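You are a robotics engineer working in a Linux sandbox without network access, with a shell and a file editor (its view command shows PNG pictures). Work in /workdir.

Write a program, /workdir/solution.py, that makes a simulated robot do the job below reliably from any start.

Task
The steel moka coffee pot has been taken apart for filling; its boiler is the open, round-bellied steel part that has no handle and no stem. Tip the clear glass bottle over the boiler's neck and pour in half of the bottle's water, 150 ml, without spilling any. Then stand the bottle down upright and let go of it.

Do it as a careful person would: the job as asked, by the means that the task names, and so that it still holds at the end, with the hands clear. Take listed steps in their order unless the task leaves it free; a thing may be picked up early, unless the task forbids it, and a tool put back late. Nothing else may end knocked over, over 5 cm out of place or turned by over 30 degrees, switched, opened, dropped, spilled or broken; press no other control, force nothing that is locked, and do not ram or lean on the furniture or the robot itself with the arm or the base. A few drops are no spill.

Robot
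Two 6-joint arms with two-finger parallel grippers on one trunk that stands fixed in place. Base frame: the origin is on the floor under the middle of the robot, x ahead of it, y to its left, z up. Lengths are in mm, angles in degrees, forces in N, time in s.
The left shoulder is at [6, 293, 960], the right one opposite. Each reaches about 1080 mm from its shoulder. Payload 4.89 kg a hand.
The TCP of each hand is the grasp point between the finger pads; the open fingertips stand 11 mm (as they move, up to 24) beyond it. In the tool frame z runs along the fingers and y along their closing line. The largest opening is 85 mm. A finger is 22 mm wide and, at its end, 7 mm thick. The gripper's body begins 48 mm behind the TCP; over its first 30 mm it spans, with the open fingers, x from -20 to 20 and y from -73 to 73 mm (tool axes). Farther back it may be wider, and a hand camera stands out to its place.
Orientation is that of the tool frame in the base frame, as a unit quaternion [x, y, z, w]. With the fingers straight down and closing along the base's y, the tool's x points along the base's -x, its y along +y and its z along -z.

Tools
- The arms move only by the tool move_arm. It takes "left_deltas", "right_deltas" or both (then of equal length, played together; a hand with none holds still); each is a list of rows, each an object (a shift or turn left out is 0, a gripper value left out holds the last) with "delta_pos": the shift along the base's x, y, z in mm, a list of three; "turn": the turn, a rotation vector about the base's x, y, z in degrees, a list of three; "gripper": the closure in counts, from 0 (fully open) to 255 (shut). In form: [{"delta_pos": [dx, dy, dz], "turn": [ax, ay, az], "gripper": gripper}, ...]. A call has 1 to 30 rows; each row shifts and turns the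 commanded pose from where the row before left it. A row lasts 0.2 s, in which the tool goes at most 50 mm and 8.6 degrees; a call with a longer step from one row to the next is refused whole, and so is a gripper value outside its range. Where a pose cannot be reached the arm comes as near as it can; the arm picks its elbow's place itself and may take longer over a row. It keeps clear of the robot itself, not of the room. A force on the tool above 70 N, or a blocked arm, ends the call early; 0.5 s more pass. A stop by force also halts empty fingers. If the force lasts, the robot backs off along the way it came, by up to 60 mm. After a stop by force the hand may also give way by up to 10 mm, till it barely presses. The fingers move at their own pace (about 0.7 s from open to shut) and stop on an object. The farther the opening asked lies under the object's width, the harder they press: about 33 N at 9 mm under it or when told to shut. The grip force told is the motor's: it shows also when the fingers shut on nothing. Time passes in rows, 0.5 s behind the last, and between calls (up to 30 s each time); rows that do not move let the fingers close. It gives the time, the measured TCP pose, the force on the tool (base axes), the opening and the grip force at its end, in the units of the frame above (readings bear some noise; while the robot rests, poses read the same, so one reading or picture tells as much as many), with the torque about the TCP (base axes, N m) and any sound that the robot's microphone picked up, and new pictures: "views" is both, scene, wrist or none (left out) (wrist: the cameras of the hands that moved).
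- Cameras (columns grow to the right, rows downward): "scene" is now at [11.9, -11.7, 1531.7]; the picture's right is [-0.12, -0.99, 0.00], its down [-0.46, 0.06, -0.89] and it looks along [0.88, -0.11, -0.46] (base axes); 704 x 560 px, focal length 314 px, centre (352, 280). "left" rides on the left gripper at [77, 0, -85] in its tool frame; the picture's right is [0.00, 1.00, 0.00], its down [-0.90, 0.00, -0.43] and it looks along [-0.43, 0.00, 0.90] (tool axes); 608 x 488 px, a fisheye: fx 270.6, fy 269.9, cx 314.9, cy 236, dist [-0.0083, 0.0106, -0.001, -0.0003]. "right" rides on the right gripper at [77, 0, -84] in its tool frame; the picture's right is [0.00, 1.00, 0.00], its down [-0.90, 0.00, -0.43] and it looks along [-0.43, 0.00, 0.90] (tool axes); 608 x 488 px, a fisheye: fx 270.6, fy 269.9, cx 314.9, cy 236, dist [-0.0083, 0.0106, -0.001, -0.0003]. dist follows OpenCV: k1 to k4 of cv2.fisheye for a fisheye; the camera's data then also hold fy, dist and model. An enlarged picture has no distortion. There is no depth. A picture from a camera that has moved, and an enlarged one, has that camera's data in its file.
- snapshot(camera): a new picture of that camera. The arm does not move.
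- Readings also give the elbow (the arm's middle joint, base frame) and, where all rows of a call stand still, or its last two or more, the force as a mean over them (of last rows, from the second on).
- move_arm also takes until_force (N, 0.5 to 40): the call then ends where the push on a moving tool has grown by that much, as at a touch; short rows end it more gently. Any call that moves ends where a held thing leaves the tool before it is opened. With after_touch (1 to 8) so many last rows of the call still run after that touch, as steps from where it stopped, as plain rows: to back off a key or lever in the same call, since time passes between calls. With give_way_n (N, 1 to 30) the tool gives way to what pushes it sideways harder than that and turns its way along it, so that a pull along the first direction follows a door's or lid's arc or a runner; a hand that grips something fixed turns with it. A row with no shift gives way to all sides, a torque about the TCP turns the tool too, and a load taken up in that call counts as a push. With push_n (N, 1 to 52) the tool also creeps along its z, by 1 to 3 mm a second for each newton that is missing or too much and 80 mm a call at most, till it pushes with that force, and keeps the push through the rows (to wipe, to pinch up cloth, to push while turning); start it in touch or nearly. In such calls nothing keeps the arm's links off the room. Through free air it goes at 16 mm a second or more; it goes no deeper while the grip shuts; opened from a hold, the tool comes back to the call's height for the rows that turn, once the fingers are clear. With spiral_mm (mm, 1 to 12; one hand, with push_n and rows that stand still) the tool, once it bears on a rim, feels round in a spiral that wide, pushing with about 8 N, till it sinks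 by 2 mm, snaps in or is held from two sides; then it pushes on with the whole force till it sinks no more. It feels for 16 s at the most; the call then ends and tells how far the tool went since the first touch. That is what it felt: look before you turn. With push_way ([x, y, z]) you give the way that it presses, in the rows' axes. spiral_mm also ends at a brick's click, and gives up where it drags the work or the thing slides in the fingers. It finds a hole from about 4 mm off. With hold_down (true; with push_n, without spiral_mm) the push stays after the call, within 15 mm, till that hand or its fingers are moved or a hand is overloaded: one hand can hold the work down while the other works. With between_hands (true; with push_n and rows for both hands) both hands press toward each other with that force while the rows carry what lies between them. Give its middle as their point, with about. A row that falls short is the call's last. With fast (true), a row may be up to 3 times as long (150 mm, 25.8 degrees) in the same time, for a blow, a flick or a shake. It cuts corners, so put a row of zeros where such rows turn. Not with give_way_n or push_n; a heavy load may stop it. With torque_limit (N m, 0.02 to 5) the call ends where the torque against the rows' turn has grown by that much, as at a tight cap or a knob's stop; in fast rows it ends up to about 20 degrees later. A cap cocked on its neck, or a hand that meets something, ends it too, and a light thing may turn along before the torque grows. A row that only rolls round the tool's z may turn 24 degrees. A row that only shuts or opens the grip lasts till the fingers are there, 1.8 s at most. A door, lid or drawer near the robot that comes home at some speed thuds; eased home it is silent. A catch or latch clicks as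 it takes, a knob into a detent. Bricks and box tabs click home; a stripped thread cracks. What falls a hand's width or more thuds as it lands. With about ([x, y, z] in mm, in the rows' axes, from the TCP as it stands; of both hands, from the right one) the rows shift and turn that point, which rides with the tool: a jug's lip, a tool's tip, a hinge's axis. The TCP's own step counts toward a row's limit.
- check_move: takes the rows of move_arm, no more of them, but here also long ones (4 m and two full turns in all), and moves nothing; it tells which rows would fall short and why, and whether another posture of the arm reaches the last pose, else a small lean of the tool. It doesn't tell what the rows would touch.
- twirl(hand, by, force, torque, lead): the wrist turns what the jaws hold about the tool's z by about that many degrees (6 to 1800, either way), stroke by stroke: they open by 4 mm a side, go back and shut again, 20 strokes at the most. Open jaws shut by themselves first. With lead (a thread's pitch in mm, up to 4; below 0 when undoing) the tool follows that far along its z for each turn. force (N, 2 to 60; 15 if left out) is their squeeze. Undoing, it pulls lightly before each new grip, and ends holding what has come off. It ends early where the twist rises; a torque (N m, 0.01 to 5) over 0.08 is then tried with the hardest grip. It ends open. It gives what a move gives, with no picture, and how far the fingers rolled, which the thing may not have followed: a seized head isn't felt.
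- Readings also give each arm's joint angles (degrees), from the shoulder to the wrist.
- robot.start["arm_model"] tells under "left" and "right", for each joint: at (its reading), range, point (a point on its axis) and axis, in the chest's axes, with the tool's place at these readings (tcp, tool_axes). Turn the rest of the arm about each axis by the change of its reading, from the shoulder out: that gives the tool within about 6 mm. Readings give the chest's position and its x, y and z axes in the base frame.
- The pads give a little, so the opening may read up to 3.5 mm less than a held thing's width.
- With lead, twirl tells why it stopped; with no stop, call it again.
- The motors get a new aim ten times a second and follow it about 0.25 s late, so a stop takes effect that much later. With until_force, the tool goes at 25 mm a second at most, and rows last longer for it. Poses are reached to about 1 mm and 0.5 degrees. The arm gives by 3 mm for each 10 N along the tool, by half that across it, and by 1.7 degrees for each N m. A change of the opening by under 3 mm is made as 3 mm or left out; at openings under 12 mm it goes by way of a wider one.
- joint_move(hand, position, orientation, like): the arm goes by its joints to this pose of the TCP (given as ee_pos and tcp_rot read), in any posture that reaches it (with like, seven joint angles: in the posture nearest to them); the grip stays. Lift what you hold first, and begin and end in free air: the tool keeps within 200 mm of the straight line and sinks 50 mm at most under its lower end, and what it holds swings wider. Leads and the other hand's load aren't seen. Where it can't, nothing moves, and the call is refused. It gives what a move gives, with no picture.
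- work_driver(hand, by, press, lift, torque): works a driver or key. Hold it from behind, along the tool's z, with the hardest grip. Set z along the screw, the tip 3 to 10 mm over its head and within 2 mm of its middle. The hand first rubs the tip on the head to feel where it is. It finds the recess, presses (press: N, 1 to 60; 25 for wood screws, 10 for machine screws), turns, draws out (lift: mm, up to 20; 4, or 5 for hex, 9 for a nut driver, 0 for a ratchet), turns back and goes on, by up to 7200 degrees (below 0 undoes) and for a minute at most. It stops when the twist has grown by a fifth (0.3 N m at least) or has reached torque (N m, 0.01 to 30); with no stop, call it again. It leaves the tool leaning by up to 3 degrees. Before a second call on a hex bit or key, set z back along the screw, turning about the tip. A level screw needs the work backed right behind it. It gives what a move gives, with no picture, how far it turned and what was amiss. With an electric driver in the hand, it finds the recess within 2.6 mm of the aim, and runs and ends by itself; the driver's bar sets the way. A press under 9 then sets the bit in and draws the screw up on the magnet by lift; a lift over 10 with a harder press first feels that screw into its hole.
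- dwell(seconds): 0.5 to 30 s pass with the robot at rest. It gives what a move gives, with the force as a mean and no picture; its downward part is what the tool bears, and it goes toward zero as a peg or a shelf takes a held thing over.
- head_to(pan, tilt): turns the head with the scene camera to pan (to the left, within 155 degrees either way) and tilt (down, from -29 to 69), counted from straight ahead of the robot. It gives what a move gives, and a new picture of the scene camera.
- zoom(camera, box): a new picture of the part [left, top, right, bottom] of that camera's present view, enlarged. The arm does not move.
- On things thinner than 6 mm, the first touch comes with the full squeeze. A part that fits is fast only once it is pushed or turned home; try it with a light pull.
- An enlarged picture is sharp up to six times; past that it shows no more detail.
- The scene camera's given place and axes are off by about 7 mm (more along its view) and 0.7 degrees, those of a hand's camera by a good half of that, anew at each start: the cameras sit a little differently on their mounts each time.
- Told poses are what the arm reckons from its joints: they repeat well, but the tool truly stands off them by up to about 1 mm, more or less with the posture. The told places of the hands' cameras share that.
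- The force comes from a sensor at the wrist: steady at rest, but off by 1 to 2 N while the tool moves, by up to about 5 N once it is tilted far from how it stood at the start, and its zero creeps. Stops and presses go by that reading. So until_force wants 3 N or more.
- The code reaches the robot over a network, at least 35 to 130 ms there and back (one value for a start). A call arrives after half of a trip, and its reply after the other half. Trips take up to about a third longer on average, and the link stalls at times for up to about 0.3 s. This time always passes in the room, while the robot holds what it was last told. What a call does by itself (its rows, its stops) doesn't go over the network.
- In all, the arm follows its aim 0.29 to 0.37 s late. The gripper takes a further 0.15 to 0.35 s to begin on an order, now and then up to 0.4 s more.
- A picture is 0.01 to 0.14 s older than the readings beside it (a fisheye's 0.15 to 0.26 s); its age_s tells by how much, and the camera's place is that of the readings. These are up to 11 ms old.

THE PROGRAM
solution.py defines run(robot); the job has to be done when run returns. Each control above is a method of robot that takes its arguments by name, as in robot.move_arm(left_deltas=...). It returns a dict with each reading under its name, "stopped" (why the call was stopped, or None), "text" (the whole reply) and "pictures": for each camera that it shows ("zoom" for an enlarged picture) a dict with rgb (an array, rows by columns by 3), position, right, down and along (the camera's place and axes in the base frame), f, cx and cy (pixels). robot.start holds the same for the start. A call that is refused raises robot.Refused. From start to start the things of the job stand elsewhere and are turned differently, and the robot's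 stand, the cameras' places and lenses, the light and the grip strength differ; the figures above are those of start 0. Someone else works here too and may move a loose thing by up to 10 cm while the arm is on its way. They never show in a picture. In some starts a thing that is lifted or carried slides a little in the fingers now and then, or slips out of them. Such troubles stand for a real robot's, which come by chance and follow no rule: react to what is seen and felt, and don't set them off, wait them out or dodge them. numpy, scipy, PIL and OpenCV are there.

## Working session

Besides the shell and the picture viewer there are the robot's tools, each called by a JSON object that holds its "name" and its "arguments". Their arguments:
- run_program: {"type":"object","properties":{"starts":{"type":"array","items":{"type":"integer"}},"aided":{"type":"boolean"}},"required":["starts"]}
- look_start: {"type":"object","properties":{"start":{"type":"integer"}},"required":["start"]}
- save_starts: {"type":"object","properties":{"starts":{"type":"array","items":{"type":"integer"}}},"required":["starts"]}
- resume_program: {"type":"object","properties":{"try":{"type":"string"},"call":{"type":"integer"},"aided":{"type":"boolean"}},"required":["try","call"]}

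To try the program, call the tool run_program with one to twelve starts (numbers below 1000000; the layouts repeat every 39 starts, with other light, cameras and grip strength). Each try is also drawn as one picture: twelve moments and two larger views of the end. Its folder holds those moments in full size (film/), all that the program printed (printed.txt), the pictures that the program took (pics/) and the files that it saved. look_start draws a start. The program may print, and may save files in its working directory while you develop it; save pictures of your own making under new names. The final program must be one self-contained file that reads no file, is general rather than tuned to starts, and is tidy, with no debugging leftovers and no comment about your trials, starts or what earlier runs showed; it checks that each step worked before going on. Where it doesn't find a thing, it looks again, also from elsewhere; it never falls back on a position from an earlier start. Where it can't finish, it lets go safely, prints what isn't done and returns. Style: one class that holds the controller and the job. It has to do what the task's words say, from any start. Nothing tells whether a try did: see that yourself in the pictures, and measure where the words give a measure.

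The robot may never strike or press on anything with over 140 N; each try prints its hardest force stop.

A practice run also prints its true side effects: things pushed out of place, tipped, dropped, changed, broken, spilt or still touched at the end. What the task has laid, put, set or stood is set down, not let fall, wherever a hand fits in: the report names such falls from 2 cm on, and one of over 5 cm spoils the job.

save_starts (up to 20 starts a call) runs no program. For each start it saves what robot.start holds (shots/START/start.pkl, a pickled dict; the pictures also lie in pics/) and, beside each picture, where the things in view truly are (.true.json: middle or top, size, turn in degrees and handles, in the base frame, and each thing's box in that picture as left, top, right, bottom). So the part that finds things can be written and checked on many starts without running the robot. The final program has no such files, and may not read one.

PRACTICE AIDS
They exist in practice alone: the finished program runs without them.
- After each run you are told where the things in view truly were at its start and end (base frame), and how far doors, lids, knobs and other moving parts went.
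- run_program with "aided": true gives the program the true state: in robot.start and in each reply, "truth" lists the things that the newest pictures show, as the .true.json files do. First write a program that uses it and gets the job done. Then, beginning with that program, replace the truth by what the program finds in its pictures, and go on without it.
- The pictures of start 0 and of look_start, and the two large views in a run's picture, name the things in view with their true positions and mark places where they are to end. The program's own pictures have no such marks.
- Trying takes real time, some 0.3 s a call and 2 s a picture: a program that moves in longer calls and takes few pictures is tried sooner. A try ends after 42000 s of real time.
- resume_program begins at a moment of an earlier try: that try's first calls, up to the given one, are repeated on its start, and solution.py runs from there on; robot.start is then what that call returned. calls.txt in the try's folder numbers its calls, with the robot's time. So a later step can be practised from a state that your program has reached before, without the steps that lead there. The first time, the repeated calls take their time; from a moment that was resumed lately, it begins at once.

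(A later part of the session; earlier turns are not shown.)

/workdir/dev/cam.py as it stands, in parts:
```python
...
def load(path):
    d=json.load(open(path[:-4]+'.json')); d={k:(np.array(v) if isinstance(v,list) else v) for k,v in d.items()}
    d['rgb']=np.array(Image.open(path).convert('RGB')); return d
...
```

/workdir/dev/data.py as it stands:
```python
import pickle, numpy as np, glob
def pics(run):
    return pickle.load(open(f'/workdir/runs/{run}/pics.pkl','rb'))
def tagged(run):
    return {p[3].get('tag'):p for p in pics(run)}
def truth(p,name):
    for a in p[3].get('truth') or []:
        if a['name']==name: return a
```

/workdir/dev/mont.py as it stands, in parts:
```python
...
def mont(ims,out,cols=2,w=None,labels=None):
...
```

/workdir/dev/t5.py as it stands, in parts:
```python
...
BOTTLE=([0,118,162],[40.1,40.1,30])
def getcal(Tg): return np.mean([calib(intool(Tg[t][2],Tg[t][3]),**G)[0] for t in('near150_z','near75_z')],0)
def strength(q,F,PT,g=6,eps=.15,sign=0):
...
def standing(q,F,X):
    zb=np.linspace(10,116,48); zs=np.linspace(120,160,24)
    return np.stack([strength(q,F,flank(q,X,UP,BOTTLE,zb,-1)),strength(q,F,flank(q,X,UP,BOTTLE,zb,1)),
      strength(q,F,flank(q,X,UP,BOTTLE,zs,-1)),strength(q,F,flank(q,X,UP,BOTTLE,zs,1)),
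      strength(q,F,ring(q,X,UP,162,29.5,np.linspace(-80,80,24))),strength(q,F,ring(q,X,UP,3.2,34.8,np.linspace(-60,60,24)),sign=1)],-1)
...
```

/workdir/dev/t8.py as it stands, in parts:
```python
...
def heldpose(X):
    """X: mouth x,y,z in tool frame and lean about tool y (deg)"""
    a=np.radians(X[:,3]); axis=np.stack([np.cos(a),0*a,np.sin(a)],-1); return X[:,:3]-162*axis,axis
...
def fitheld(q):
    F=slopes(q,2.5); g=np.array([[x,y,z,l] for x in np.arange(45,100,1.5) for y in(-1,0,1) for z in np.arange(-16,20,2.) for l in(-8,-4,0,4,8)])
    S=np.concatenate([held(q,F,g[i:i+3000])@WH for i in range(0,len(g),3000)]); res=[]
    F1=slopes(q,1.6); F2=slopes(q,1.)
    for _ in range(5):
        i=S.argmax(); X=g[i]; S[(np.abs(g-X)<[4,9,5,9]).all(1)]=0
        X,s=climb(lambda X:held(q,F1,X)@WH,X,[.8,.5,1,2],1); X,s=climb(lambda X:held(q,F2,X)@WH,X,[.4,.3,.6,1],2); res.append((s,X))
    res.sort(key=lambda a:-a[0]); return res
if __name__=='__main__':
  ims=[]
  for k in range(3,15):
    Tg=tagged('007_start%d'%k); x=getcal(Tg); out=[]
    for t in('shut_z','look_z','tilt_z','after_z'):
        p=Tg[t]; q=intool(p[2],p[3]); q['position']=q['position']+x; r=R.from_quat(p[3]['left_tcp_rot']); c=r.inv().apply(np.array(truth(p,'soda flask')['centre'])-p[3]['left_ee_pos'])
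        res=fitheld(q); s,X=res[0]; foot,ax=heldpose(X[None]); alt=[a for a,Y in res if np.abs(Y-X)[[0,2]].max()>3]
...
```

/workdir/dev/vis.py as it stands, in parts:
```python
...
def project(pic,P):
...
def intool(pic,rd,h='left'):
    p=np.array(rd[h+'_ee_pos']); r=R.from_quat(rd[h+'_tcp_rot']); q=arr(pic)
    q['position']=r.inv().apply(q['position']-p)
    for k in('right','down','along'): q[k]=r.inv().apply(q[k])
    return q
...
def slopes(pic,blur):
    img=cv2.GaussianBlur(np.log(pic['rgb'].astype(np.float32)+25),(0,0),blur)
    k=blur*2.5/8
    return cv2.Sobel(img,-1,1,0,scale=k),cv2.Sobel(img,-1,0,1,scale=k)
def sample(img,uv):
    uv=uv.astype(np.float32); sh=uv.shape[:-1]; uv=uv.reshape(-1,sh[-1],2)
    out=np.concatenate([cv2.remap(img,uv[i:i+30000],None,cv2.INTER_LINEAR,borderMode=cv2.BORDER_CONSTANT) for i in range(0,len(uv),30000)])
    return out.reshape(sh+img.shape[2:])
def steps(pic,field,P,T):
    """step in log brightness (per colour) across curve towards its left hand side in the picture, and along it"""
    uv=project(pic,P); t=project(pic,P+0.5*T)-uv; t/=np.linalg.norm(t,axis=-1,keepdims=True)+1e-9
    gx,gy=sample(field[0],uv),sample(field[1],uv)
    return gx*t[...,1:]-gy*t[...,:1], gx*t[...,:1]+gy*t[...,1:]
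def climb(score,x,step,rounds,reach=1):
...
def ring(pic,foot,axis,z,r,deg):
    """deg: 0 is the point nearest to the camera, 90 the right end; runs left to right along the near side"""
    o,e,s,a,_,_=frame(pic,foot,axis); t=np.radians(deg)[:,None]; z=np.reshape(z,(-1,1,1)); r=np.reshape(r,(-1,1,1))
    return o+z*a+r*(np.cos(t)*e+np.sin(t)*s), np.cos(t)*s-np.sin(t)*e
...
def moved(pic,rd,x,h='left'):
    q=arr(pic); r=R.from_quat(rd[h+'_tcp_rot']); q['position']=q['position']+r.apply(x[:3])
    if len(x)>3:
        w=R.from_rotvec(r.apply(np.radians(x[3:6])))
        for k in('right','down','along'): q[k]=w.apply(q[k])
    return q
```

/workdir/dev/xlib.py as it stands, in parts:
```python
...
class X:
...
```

View /tmp/v/a.png

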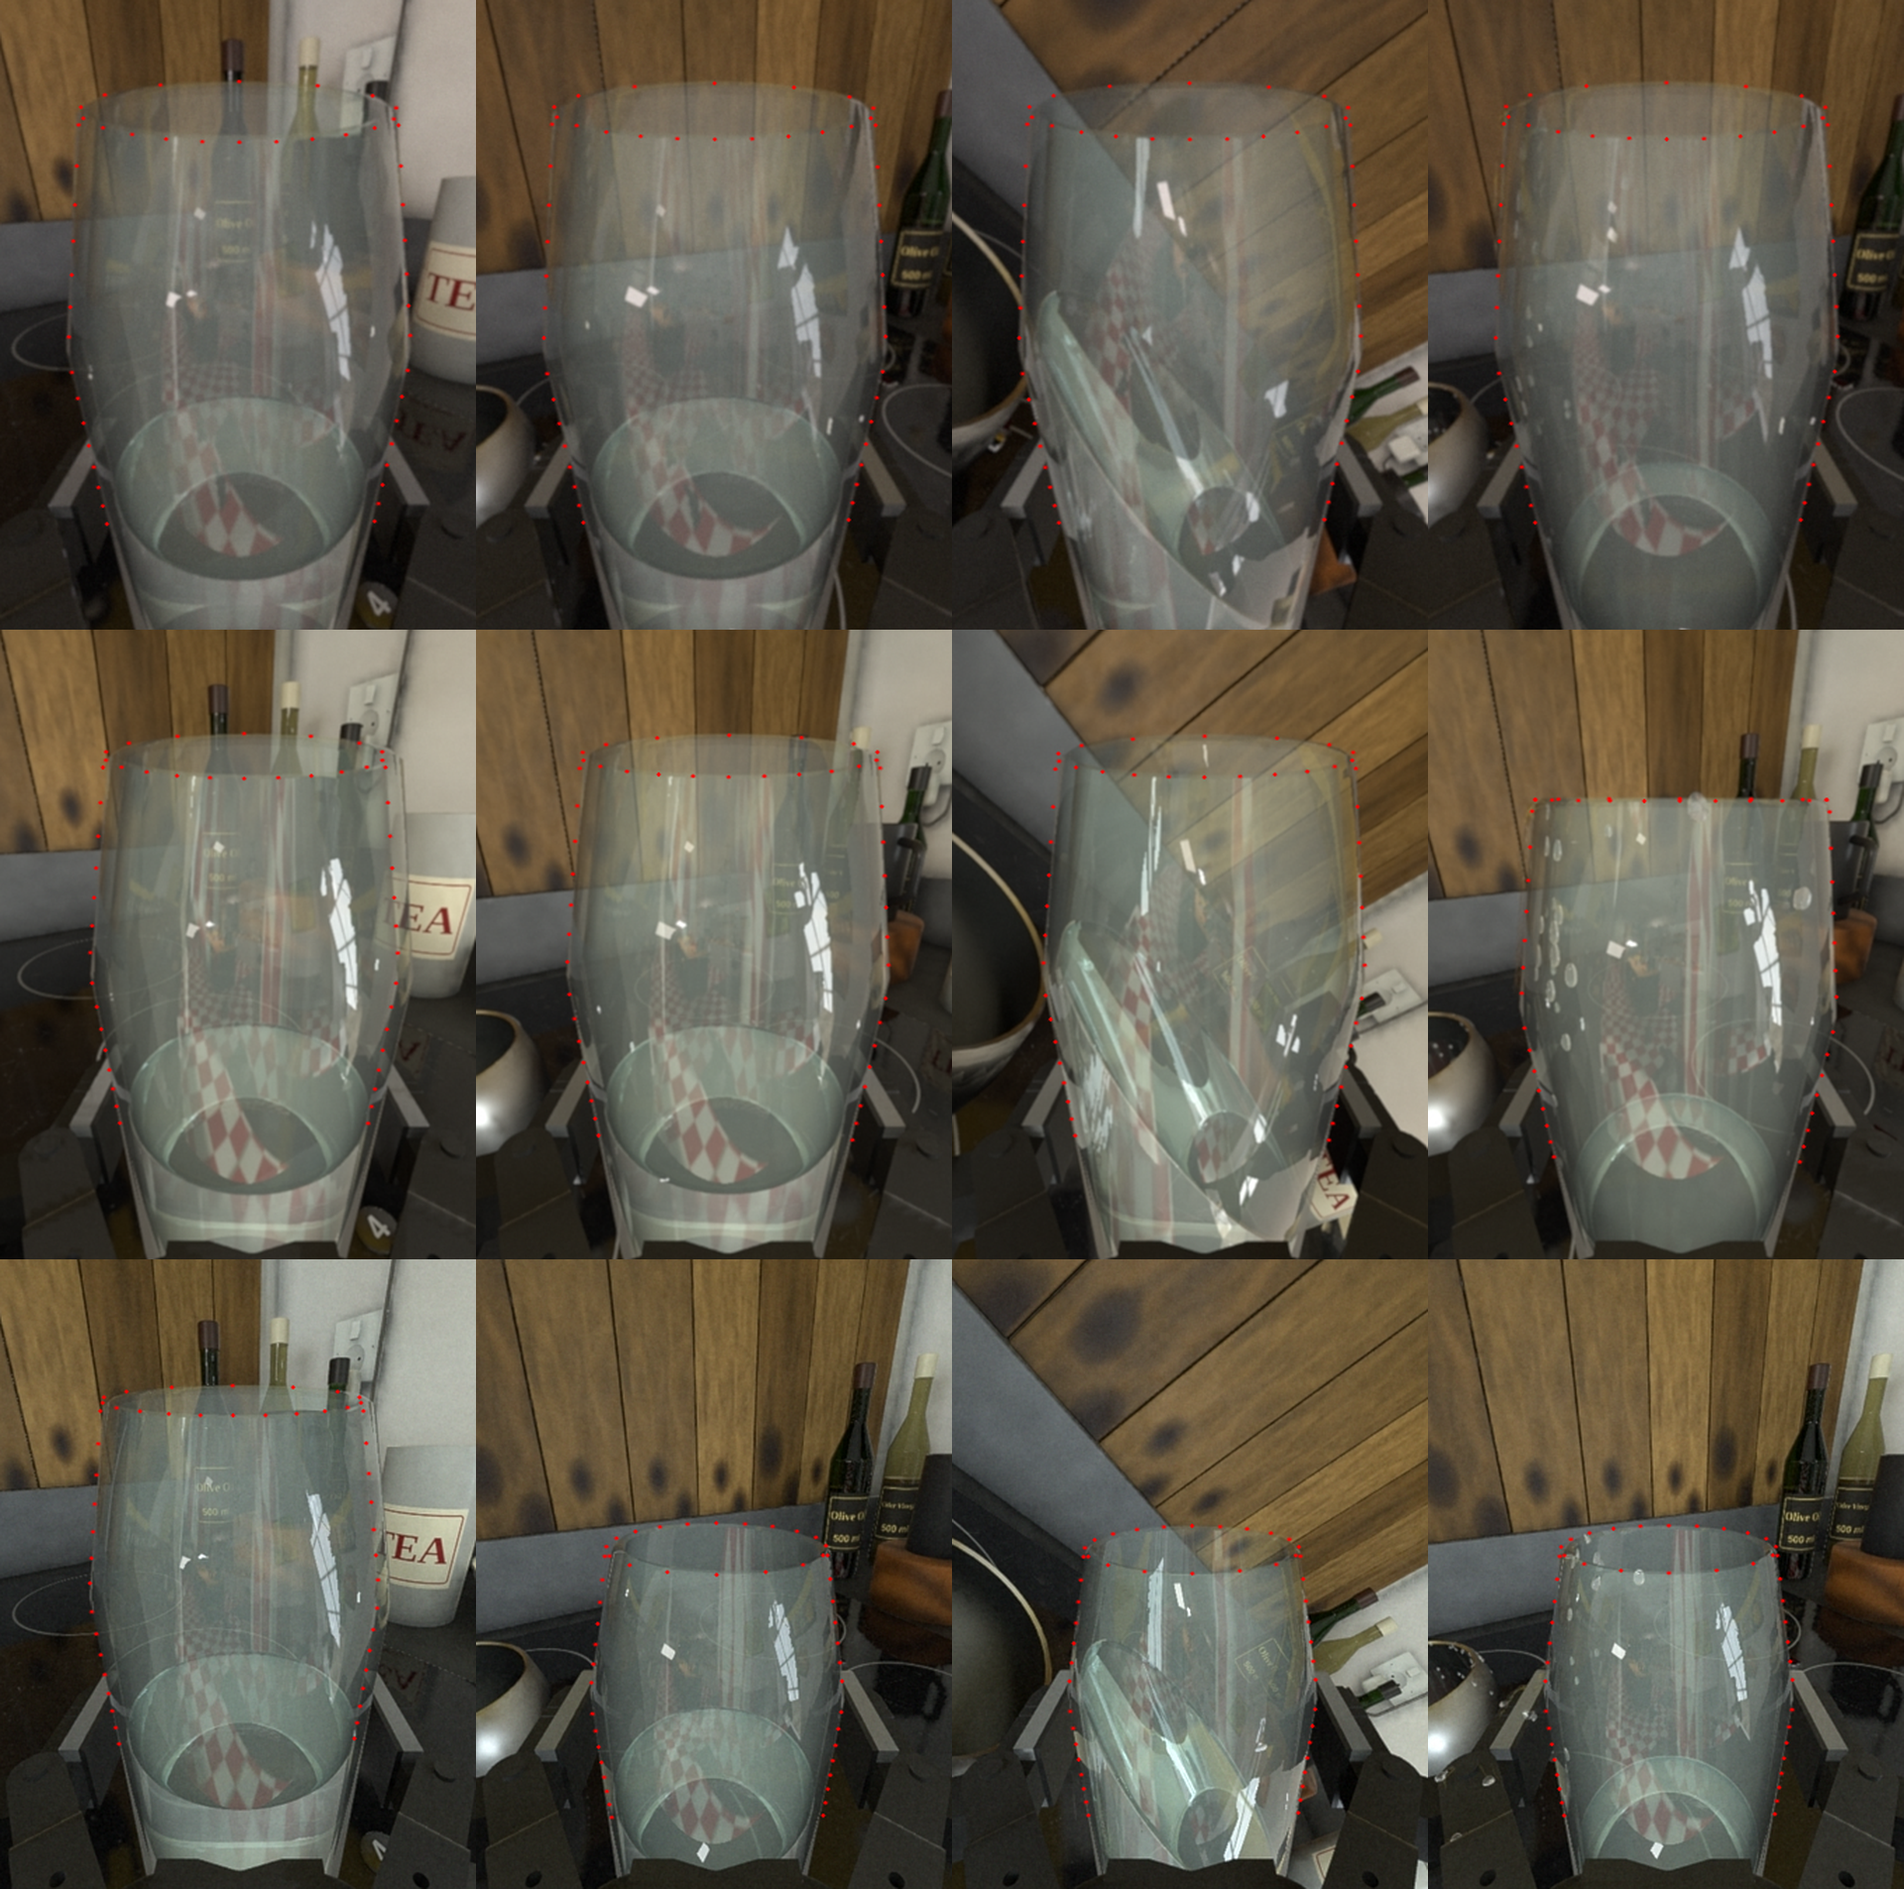

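```bash
cd /workdir/dev && cat > t9.py <<'EOF'
from t8 import *
import matplotlib; matplotlib.use('Agg'); import matplotlib.pyplot as plt
ZS=np.arange(12,110,.25)
def curves(q,foot,axis,up):
    F=slopes(q,1.); C=foot+ZS[:,None]*axis; out=[]
    for deg in(np.linspace(-70,70,48),np.linspace(75,150,24),np.linspace(210,285,24),np.linspace(150,210,24)):
        P,T=ring(q,C,up,0,37.3,deg); a,_=steps(q,F,P,T); a=a.reshape(len(a),-1,4,3).mean(2)
        m=np.linalg.norm(a,axis=-1)/1.73; g=a[...,1]-a[...,0]
        out.append((a.mean((1,2)),(m/(m+.08)).mean(-1),g.mean(-1)))
    return np.array(out)
def fitstand(q,X):
    for blur,st,reach,rounds in((2.5,[2.5,2.5,3],4,1),(1.5,1,2,1),(.9,.5,1,3)):
        F=slopes(q,blur); X,s=climb(lambda X:standing(q,F,X)@W,X,st,rounds,reach)
    return X
if __name__=='__main__':
  res={}
  for k in range(3,15):
    Tg=tagged('007_start%d'%k); x=getcal(Tg)
    for t in('near75_z','look_z','after_z','end_z'):
        p=Tg[t]
        if t in('near75_z','end_z'):
            q=moved(p[2],p[3],x); foot=fitstand(q,np.array(truth(p,'soda flask')['centre'])-[0,0,81]); c=curves(q,foot,UP,UP)
        else:
            q=intool(p[2],p[3]); q['position']=q['position']+x; X=fitheld(q)[0][1]; foot,ax=heldpose(X[None]); c=curves(q,foot[0],ax[0],R.from_quat(p[3]['left_tcp_rot']).inv().apply(UP))
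        res[k,t]=c
  pickle.dump(res,open('/tmp/v/lv.pkl','wb'))
  fig,A=plt.subplots(6,4,figsize=(20,16))
  for j,t in enumerate(('near75_z','look_z','after_z','end_z')):
    for k in range(3,15):
        c=res[k,t]
        A[0,j].plot(ZS,c[0,0],lw=.7); A[1,j].plot(ZS,c[1:3,0].mean(0),lw=.7); A[2,j].plot(ZS,c[3,0],lw=.7); A[3,j].plot(ZS,c[1:,2].mean(0),lw=.7); A[4,j].plot(ZS,c[1:,1].mean(0),lw=.7); A[5,j].plot(ZS,c[0,2],lw=.7)
    for i,n in enumerate(('near lum','side lum','far lum','far green','far abs','near green')): A[i,j].set_title(t+' '+n); A[i,j].grid()
  plt.tight_layout(); plt.savefig('/tmp/v/a.png',dpi=90)
EOF
time python t9.py
```

```text
Traceback (most recent call last):
  File "/workdir/dev/t9.py", line 2, in <module>
    import matplotlib; matplotlib.use('Agg'); import matplotlib.pyplot as plt
    ^^^^^^^^^^^^^^^^^
ModuleNotFoundError: No module named 'matplotlib'

real	0m0.375s
user	0m0.523s
sys	0m0.051s
```

View /tmp/v/a.png

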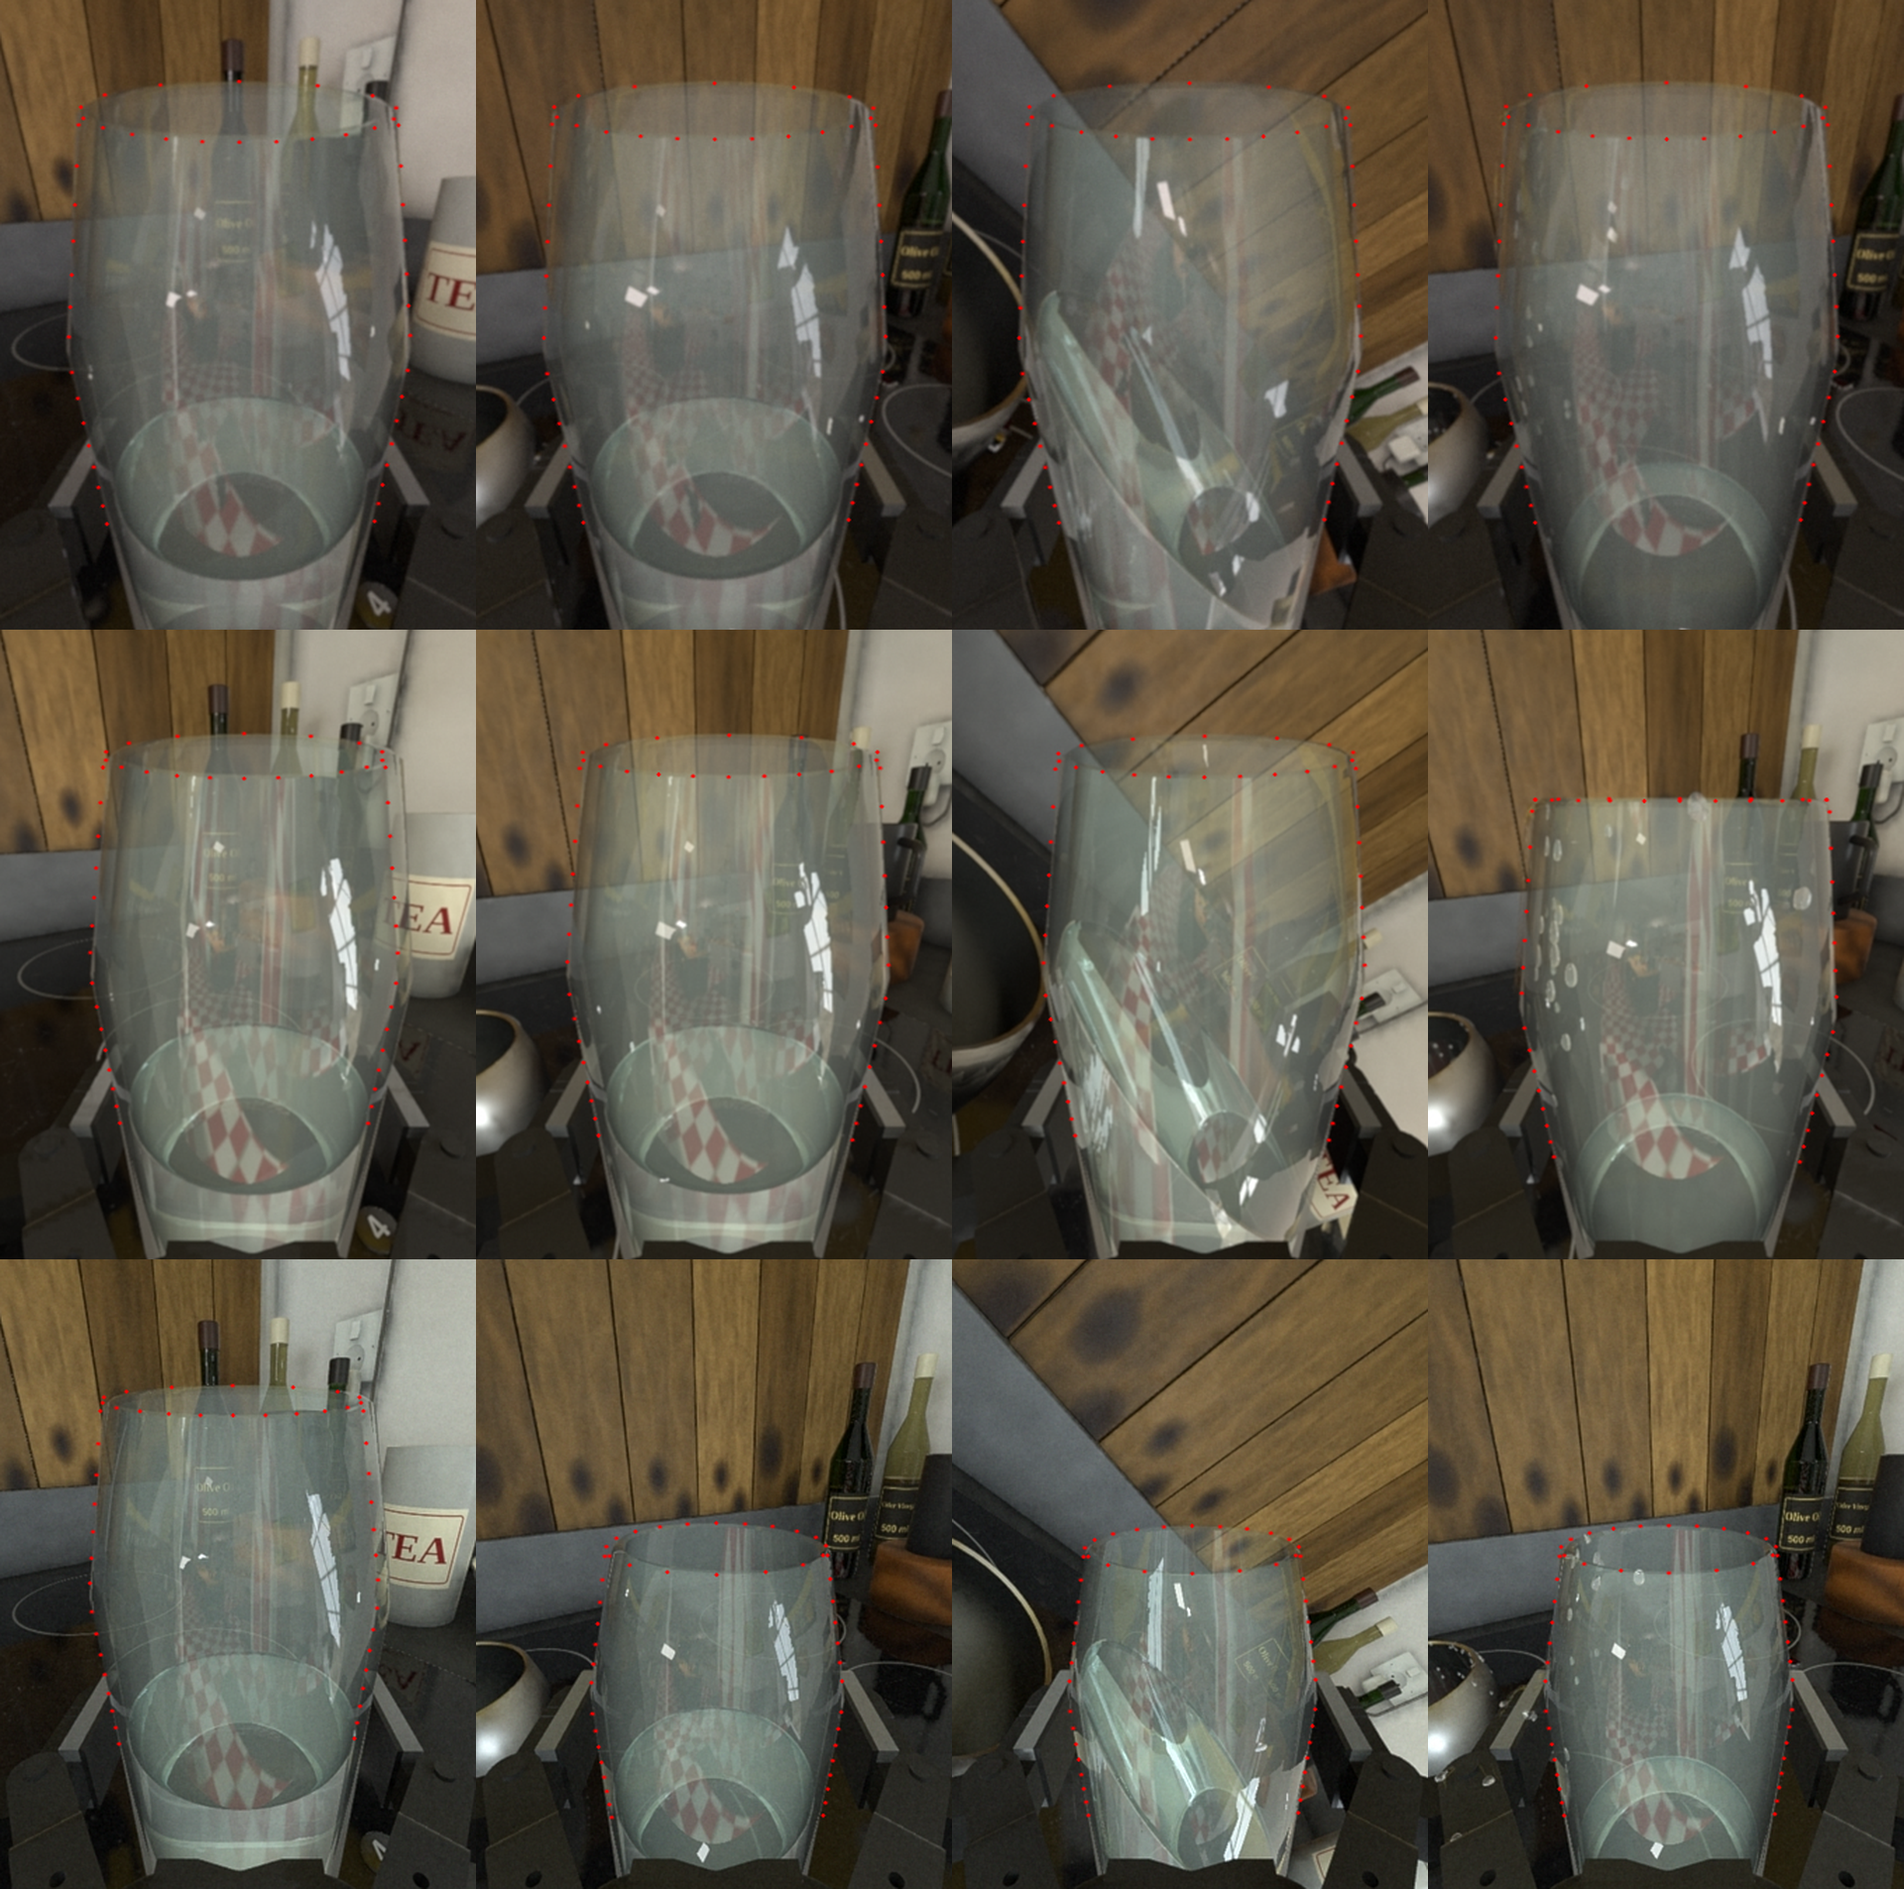

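```bash
cd /workdir/dev && sed -i '/^import matplotlib/d; /fig,A=/,$d' t9.py && cat >> t9.py <<'EOF'
  def pk(v):
    i=v.argmax(); o=v[np.abs(ZS-ZS[i])>3]; j=o.argmax(); return '%5.1f %.3f (%3.0f %.2f)'%(ZS[i],v[i],ZS[np.abs(ZS-ZS[i])>3][j],o[j]/v[i])
  for t in('near75_z','look_z','after_z','end_z'):
    print(t,'near lum | far lum | far green | far lum+green')
    for k in range(3,15):
        c=res[k,t]; print('%2d'%k,pk(-c[0,0]),'|',pk(c[1:,0].mean(0)),'|',pk(c[1:,2].mean(0)),'|',pk(c[1:,0].mean(0)+2*c[1:,2].mean(0)))
EOF
time python t9.py; for k in 3 4 5 6 7 8 9 10 11 12 13 14; do echo $k $(grep -h variant ../runs/007_start$k/printed.txt); done | tr '\n' ' '
```

```text
near75_z near lum | far lum | far green | far lum+green
 3  73.5 0.136 ( 98 -0.01) |  73.5 0.103 ( 70 0.78) |  73.0 0.021 ( 19 0.31) |  73.2 0.142 ( 26 0.62)
 4  74.0 0.128 ( 97 0.03) |  73.5 0.095 ( 27 0.77) |  73.0 0.022 ( 93 0.24) |  73.5 0.137 ( 27 0.57)
 5  73.5 0.143 ( 94 0.03) |  30.8 0.093 ( 74 1.00) |  73.0 0.026 ( 20 0.25) |  73.5 0.140 ( 31 0.70)
 6  73.5 0.120 ( 99 -0.02) |  73.5 0.101 ( 26 0.78) |  73.0 0.021 ( 18 0.32) |  73.5 0.142 ( 26 0.62)
 7  73.8 0.104 ( 97 -0.00) |  73.8 0.074 ( 70 0.95) |  73.2 0.020 ( 42 0.29) |  73.5 0.111 ( 26 0.63)
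 8  72.8 0.122 ( 98 0.11) |  73.8 0.080 ( 27 0.97) |  73.0 0.024 ( 92 0.25) |  73.8 0.123 ( 27 0.67)
 9  73.2 0.115 ( 99 -0.02) |  73.8 0.091 ( 70 0.82) |  73.0 0.022 ( 20 0.31) |  73.5 0.131 ( 28 0.60)
10  73.8 0.098 ( 96 -0.06) |  73.5 0.089 ( 70 0.96) |  73.0 0.023 ( 22 0.23) |  73.5 0.131 ( 70 0.67)
11  73.5 0.167 ( 97 0.01) |  73.5 0.098 ( 28 0.94) |  73.0 0.024 ( 89 0.21) |  73.5 0.142 ( 28 0.69)
12  73.8 0.112 ( 96 -0.04) |  73.5 0.102 ( 70 0.87) |  72.5 0.023 ( 14 0.27) |  73.2 0.141 ( 70 0.61)
13  73.0 0.166 ( 99 -0.03) |  73.5 0.091 ( 27 1.00) |  72.8 0.022 ( 90 0.32) |  73.5 0.128 ( 27 0.76)
14  73.2 0.088 (108 -0.04) |  73.8 0.092 ( 70 0.83) |  73.2 0.023 ( 21 0.25) |  73.5 0.135 ( 26 0.54)
look_z near lum | far lum | far green | far lum+green
 3  75.0 0.095 ( 38 0.29) |  74.2 0.094 ( 71 0.59) |  73.2 0.023 ( 98 0.19) |  74.0 0.132 ( 71 0.41)
 4  75.0 0.110 ( 94 0.07) |  74.0 0.063 ( 70 0.72) |  73.0 0.020 ( 76 0.22) |  73.8 0.097 ( 70 0.50)
 5  74.5 0.117 ( 37 0.04) |  71.5 0.066 ( 75 0.86) |  73.5 0.021 (104 0.29) |  74.2 0.094 ( 71 0.65)
 6  74.2 0.110 ( 34 0.19) |  73.8 0.074 ( 70 0.68) |  72.8 0.023 ( 76 0.28) |  73.5 0.110 ( 70 0.40)
 7  75.0 0.074 ( 26 0.45) |  74.5 0.072 ( 71 0.58) |  73.5 0.021 ( 77 0.27) |  74.2 0.111 ( 71 0.36)
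 8  72.5 0.120 ( 14 0.17) |  74.0 0.077 ( 71 0.66) |  73.0 0.024 (104 0.17) |  73.8 0.120 ( 70 0.42)
 9  75.0 0.080 ( 36 0.48) |  74.2 0.083 ( 71 0.57) |  73.5 0.023 (103 0.25) |  74.2 0.123 ( 71 0.42)
10  74.8 0.091 ( 30 0.27) |  71.2 0.063 ( 74 0.79) |  72.8 0.022 ( 76 0.28) |  72.0 0.095 ( 75 0.61)
11  73.0 0.152 ( 21 0.12) |  73.5 0.090 ( 70 0.60) |  72.8 0.023 (102 0.25) |  73.5 0.131 ( 70 0.47)
12  51.0 0.058 ( 48 0.91) |  71.0 0.087 ( 68 0.45) |  72.8 0.017 ( 76 0.42) |  71.2 0.112 ( 74 0.50)
13  74.5 0.112 ( 30 0.16) |  74.2 0.087 ( 71 0.46) |  73.2 0.024 (103 0.36) |  74.0 0.126 ( 71 0.26)
14  73.2 0.125 (101 -0.03) |  73.8 0.088 ( 70 0.50) |  73.0 0.023 (100 0.28) |  73.8 0.127 ( 70 0.37)
after_z near lum | far lum | far green | far lum+green
 3  43.2 0.063 ( 46 0.66) |  38.2 0.081 ( 35 0.54) |  37.2 0.021 ( 26 0.25) |  38.0 0.118 ( 35 0.41)
 4  42.0 0.010 ( 91 0.97) |  40.2 0.065 ( 37 0.53) |  39.2 0.022 ( 52 0.18) |  39.8 0.103 ( 36 0.36)
 5  40.2 0.063 ( 37 0.49) |  41.2 0.057 ( 37 0.57) |  40.0 0.024 (104 0.26) |  41.0 0.095 ( 38 0.47)
 6  42.2 0.079 ( 46 0.85) |  39.5 0.074 ( 36 0.37) |  38.8 0.024 ( 42 0.23) |  39.5 0.117 ( 36 0.28)
 7  41.2 0.051 ( 26 0.66) |  38.5 0.071 ( 34 0.51) |  37.8 0.020 ( 63 0.22) |  38.2 0.108 ( 35 0.40)
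 8  29.5 0.030 ( 41 0.90) |  41.0 0.051 ( 38 0.87) |  40.0 0.020 (104 0.34) |  40.2 0.087 ( 37 0.51)
 9  43.0 0.034 ( 34 0.44) |  42.0 0.084 ( 39 0.54) |  41.0 0.022 ( 44 0.30) |  41.8 0.121 ( 38 0.41)
10  42.8 0.053 ( 39 0.95) |  41.0 0.091 ( 36 0.47) |  40.0 0.026 ( 43 0.30) |  40.8 0.139 ( 38 0.33)
11  35.5 0.051 ( 32 0.79) |  36.2 0.064 ( 33 0.66) |  35.2 0.022 (102 0.29) |  36.0 0.102 ( 33 0.45)
12  46.5 0.023 ( 43 0.87) |  42.0 0.105 ( 37 0.37) |  41.0 0.029 ( 44 0.41) |  42.0 0.156 ( 39 0.34)
13  44.0 0.017 ( 91 0.87) |  41.5 0.077 ( 38 0.47) |  40.5 0.025 (103 0.31) |  41.2 0.117 ( 38 0.34)
14  37.5 0.045 ( 34 0.65) |  39.5 0.080 ( 35 0.35) |  38.5 0.021 (101 0.28) |  39.2 0.117 ( 36 0.27)
end_z near lum | far lum | far green | far lum+green
 3  36.5 0.268 (107 -0.02) |  37.0 0.079 ( 34 0.90) |  35.5 0.020 ( 39 0.37) |  36.8 0.108 ( 34 0.74)
 4  40.2 0.212 ( 57 -0.01) |  40.2 0.079 ( 36 0.83) |  39.2 0.020 ( 42 0.32) |  40.0 0.114 ( 37 0.58)
 5  40.8 0.208 (108 0.02) |  41.2 0.094 ( 38 0.62) |  40.5 0.024 ( 23 0.36) |  41.0 0.137 ( 38 0.48)
 6  39.0 0.234 ( 58 0.01) |  39.2 0.081 ( 36 0.84) |  38.0 0.021 ( 41 0.32) |  39.0 0.115 ( 36 0.66)
 7  37.5 0.202 ( 95 -0.01) |  34.2 0.055 ( 38 0.89) |  36.5 0.018 ( 22 0.38) |  37.8 0.080 ( 34 0.93)
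 8  38.8 0.218 ( 56 0.05) |  40.0 0.071 ( 36 0.85) |  39.2 0.020 ( 42 0.53) |  40.0 0.107 ( 37 0.66)
 9  41.2 0.169 (108 -0.02) |  41.5 0.094 ( 38 0.67) |  40.8 0.023 ( 44 0.34) |  41.5 0.136 ( 38 0.47)
10  39.2 0.216 (100 -0.00) |  35.8 0.074 ( 39 0.89) |  38.0 0.022 ( 41 0.34) |  39.0 0.102 ( 36 0.93)
11  35.8 0.269 (110 0.04) |  36.2 0.080 ( 33 0.94) |  35.0 0.020 ( 95 0.38) |  36.2 0.111 ( 33 0.82)
12  41.2 0.289 ( 38 0.03) |  41.2 0.078 ( 38 0.80) |  39.8 0.027 ( 43 0.28) |  40.5 0.116 ( 37 0.54)
13  40.2 0.216 ( 92 -0.02) |  41.0 0.093 ( 37 0.69) |  40.0 0.021 (110 0.38) |  40.8 0.127 ( 38 0.55)
14  39.0 0.179 (105 0.00) |  39.8 0.087 ( 36 0.72) |  38.8 0.021 ( 24 0.29) |  39.8 0.122 ( 36 0.56)
3 # variant D 4 # variant A 5 # variant B 6 # variant C 7 # variant D 8 # variant A 9 # variant B 10 # variant C 11 # variant D 12 # variant A 13 # variant B 14 # variant C 
real	0m13.164s
user	0m12.781s
sys	0m0.707s
```

```bash
cd /workdir/dev && cat > t10.py <<'EOF'
from t5 import *
import json,glob
for k in range(28):
    f=glob.glob('/workdir/shots/%d/**/*scene*.true.json'%k,recursive=True)[0]; t=json.load(open(f)); t=t['things'] if isinstance(t,dict) else t
    g={a['name']:np.array(a['centre']) for a in t if 'centre' in a}
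    b,m=g['soda flask'][:2],g['moka pot'][:2]; d=b-[60,420]; D=np.linalg.norm(d); yaw=np.arctan2(d[1],d[0])+np.radians(2); d=np.array([np.cos(yaw),np.sin(yaw)]); n=np.array([-d[1],d[0]])
    print(k,b,m,'reach %.0f %.0f'%(D,np.linalg.norm(m-[60,420])),'boiler in grasp frame: ahead %.0f left %.0f'%((m-b)@d,(m-b)@n))
ims=[]
for k,t in((5,'survey_z'),(7,'survey_z'),(13,'survey_z'),(5,'fingers_z'),(7,'near150'),(13,'near150_z')):
    Tg=tagged('007_start%d'%k); x=getcal(Tg); p=Tg[t]; q=moved(p[2],p[3],x)
    Y,X=np.meshgrid(np.arange(300,-400,-.75),np.arange(950,650,-.75)); im=sample(q['rgb'],project(q,np.stack([X,Y,0*X+898],-1))).copy()
    for y in range(-400,300,50): im[:12,int((300-y)/.75)-1]=255
    for x_ in range(700,950,50): im[int((950-x_)/.75),:12]=255
    ims.append(im)
mont(ims,'/tmp/v/a.png',2)
EOF
time python t10.py
```

```text
0 [ 819. -115.] [951.  45.] reach 929 967 boiler in grasp frame: ahead 23 left 206
1 [ 830. -100.] [957.  93.] reach 929 955 boiler in grasp frame: ahead 5 left 231
2 [ 780. -100.] [981.  92.] reach 888 978 boiler in grasp frame: ahead 60 left 271
3 [ 780. -150.] [948.  94.] reach 918 946 boiler in grasp frame: ahead -9 left 296
4 [ 780. -150.] [871. 117.] reach 918 866 boiler in grasp frame: ahead -85 left 269
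5 [ 780. -200.] [844. -18.] reach 950 898 boiler in grasp frame: ahead -64 left 182
6 [ 780. -150.] [861. 117.] reach 918 856 boiler in grasp frame: ahead -93 left 263
7 [ 780. -200.] [968. 127.] reach 950 954 boiler in grasp frame: ahead -58 left 373
8 [ 780. -150.] [953. 132.] reach 918 938 boiler in grasp frame: ahead -28 left 330
9 [ 780. -200.] [898. 105.] reach 950 895 boiler in grasp frame: ahead -99 left 312
10 [ 780. -200.] [944.   2.] reach 950 978 boiler in grasp frame: ahead 2 left 260
11 [ 769. -156.] [918. 141.] reach 913 902 boiler in grasp frame: ahead -60 left 327
12 [ 780. -250.] [996.   4.] reach 984 1024 boiler in grasp frame: ahead -3 left 333
13 [ 824. -121.] [923.  51.] reach 936 939 boiler in grasp frame: ahead -12 left 198
14 [ 780. -200.] [914. -37.] reach 950 969 boiler in grasp frame: ahead 3 left 211
15 [ 780. -100.] [873. 163.] reach 888 853 boiler in grasp frame: ahead -69 left 270
16 [ 780. -250.] [905. -15.] reach 984 950 boiler in grasp frame: ahead -60 left 259
17 [ 780. -150.] [961.  84.] reach 918 962 boiler in grasp frame: ahead 7 left 296
18 [ 780. -150.] [949. 110.] reach 918 941 boiler in grasp frame: ahead -18 left 310
19 [ 757. -201.] [900.  77.] reach 934 907 boiler in grasp frame: ahead -68 left 305
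20 [ 780. -150.] [929. 146.] reach 918 911 boiler in grasp frame: ahead -56 left 327
21 [ 780. -200.] [986. -24.] reach 950 1027 boiler in grasp frame: ahead 51 left 266
22 [ 780. -150.] [821. 119.] reach 918 818 boiler in grasp frame: ahead -126 left 241
23 [ 780. -200.] [972.  35.] reach 950 990 boiler in grasp frame: ahead 3 left 303
24 [ 775. -267.] [933.  52.] reach 992 947 boiler in grasp frame: ahead -95 left 343
25 [ 780. -100.] [865. 146.] reach 888 850 boiler in grasp frame: ahead -66 left 252
26 [ 830. -100.] [881.  48.] reach 929 901 boiler in grasp frame: ahead -35 left 153
27 [ 780. -150.] [904. 129.] reach 918 893 boiler in grasp frame: ahead -66 left 298
real	0m1.751s
user	0m1.831s
sys	0m0.154s
```

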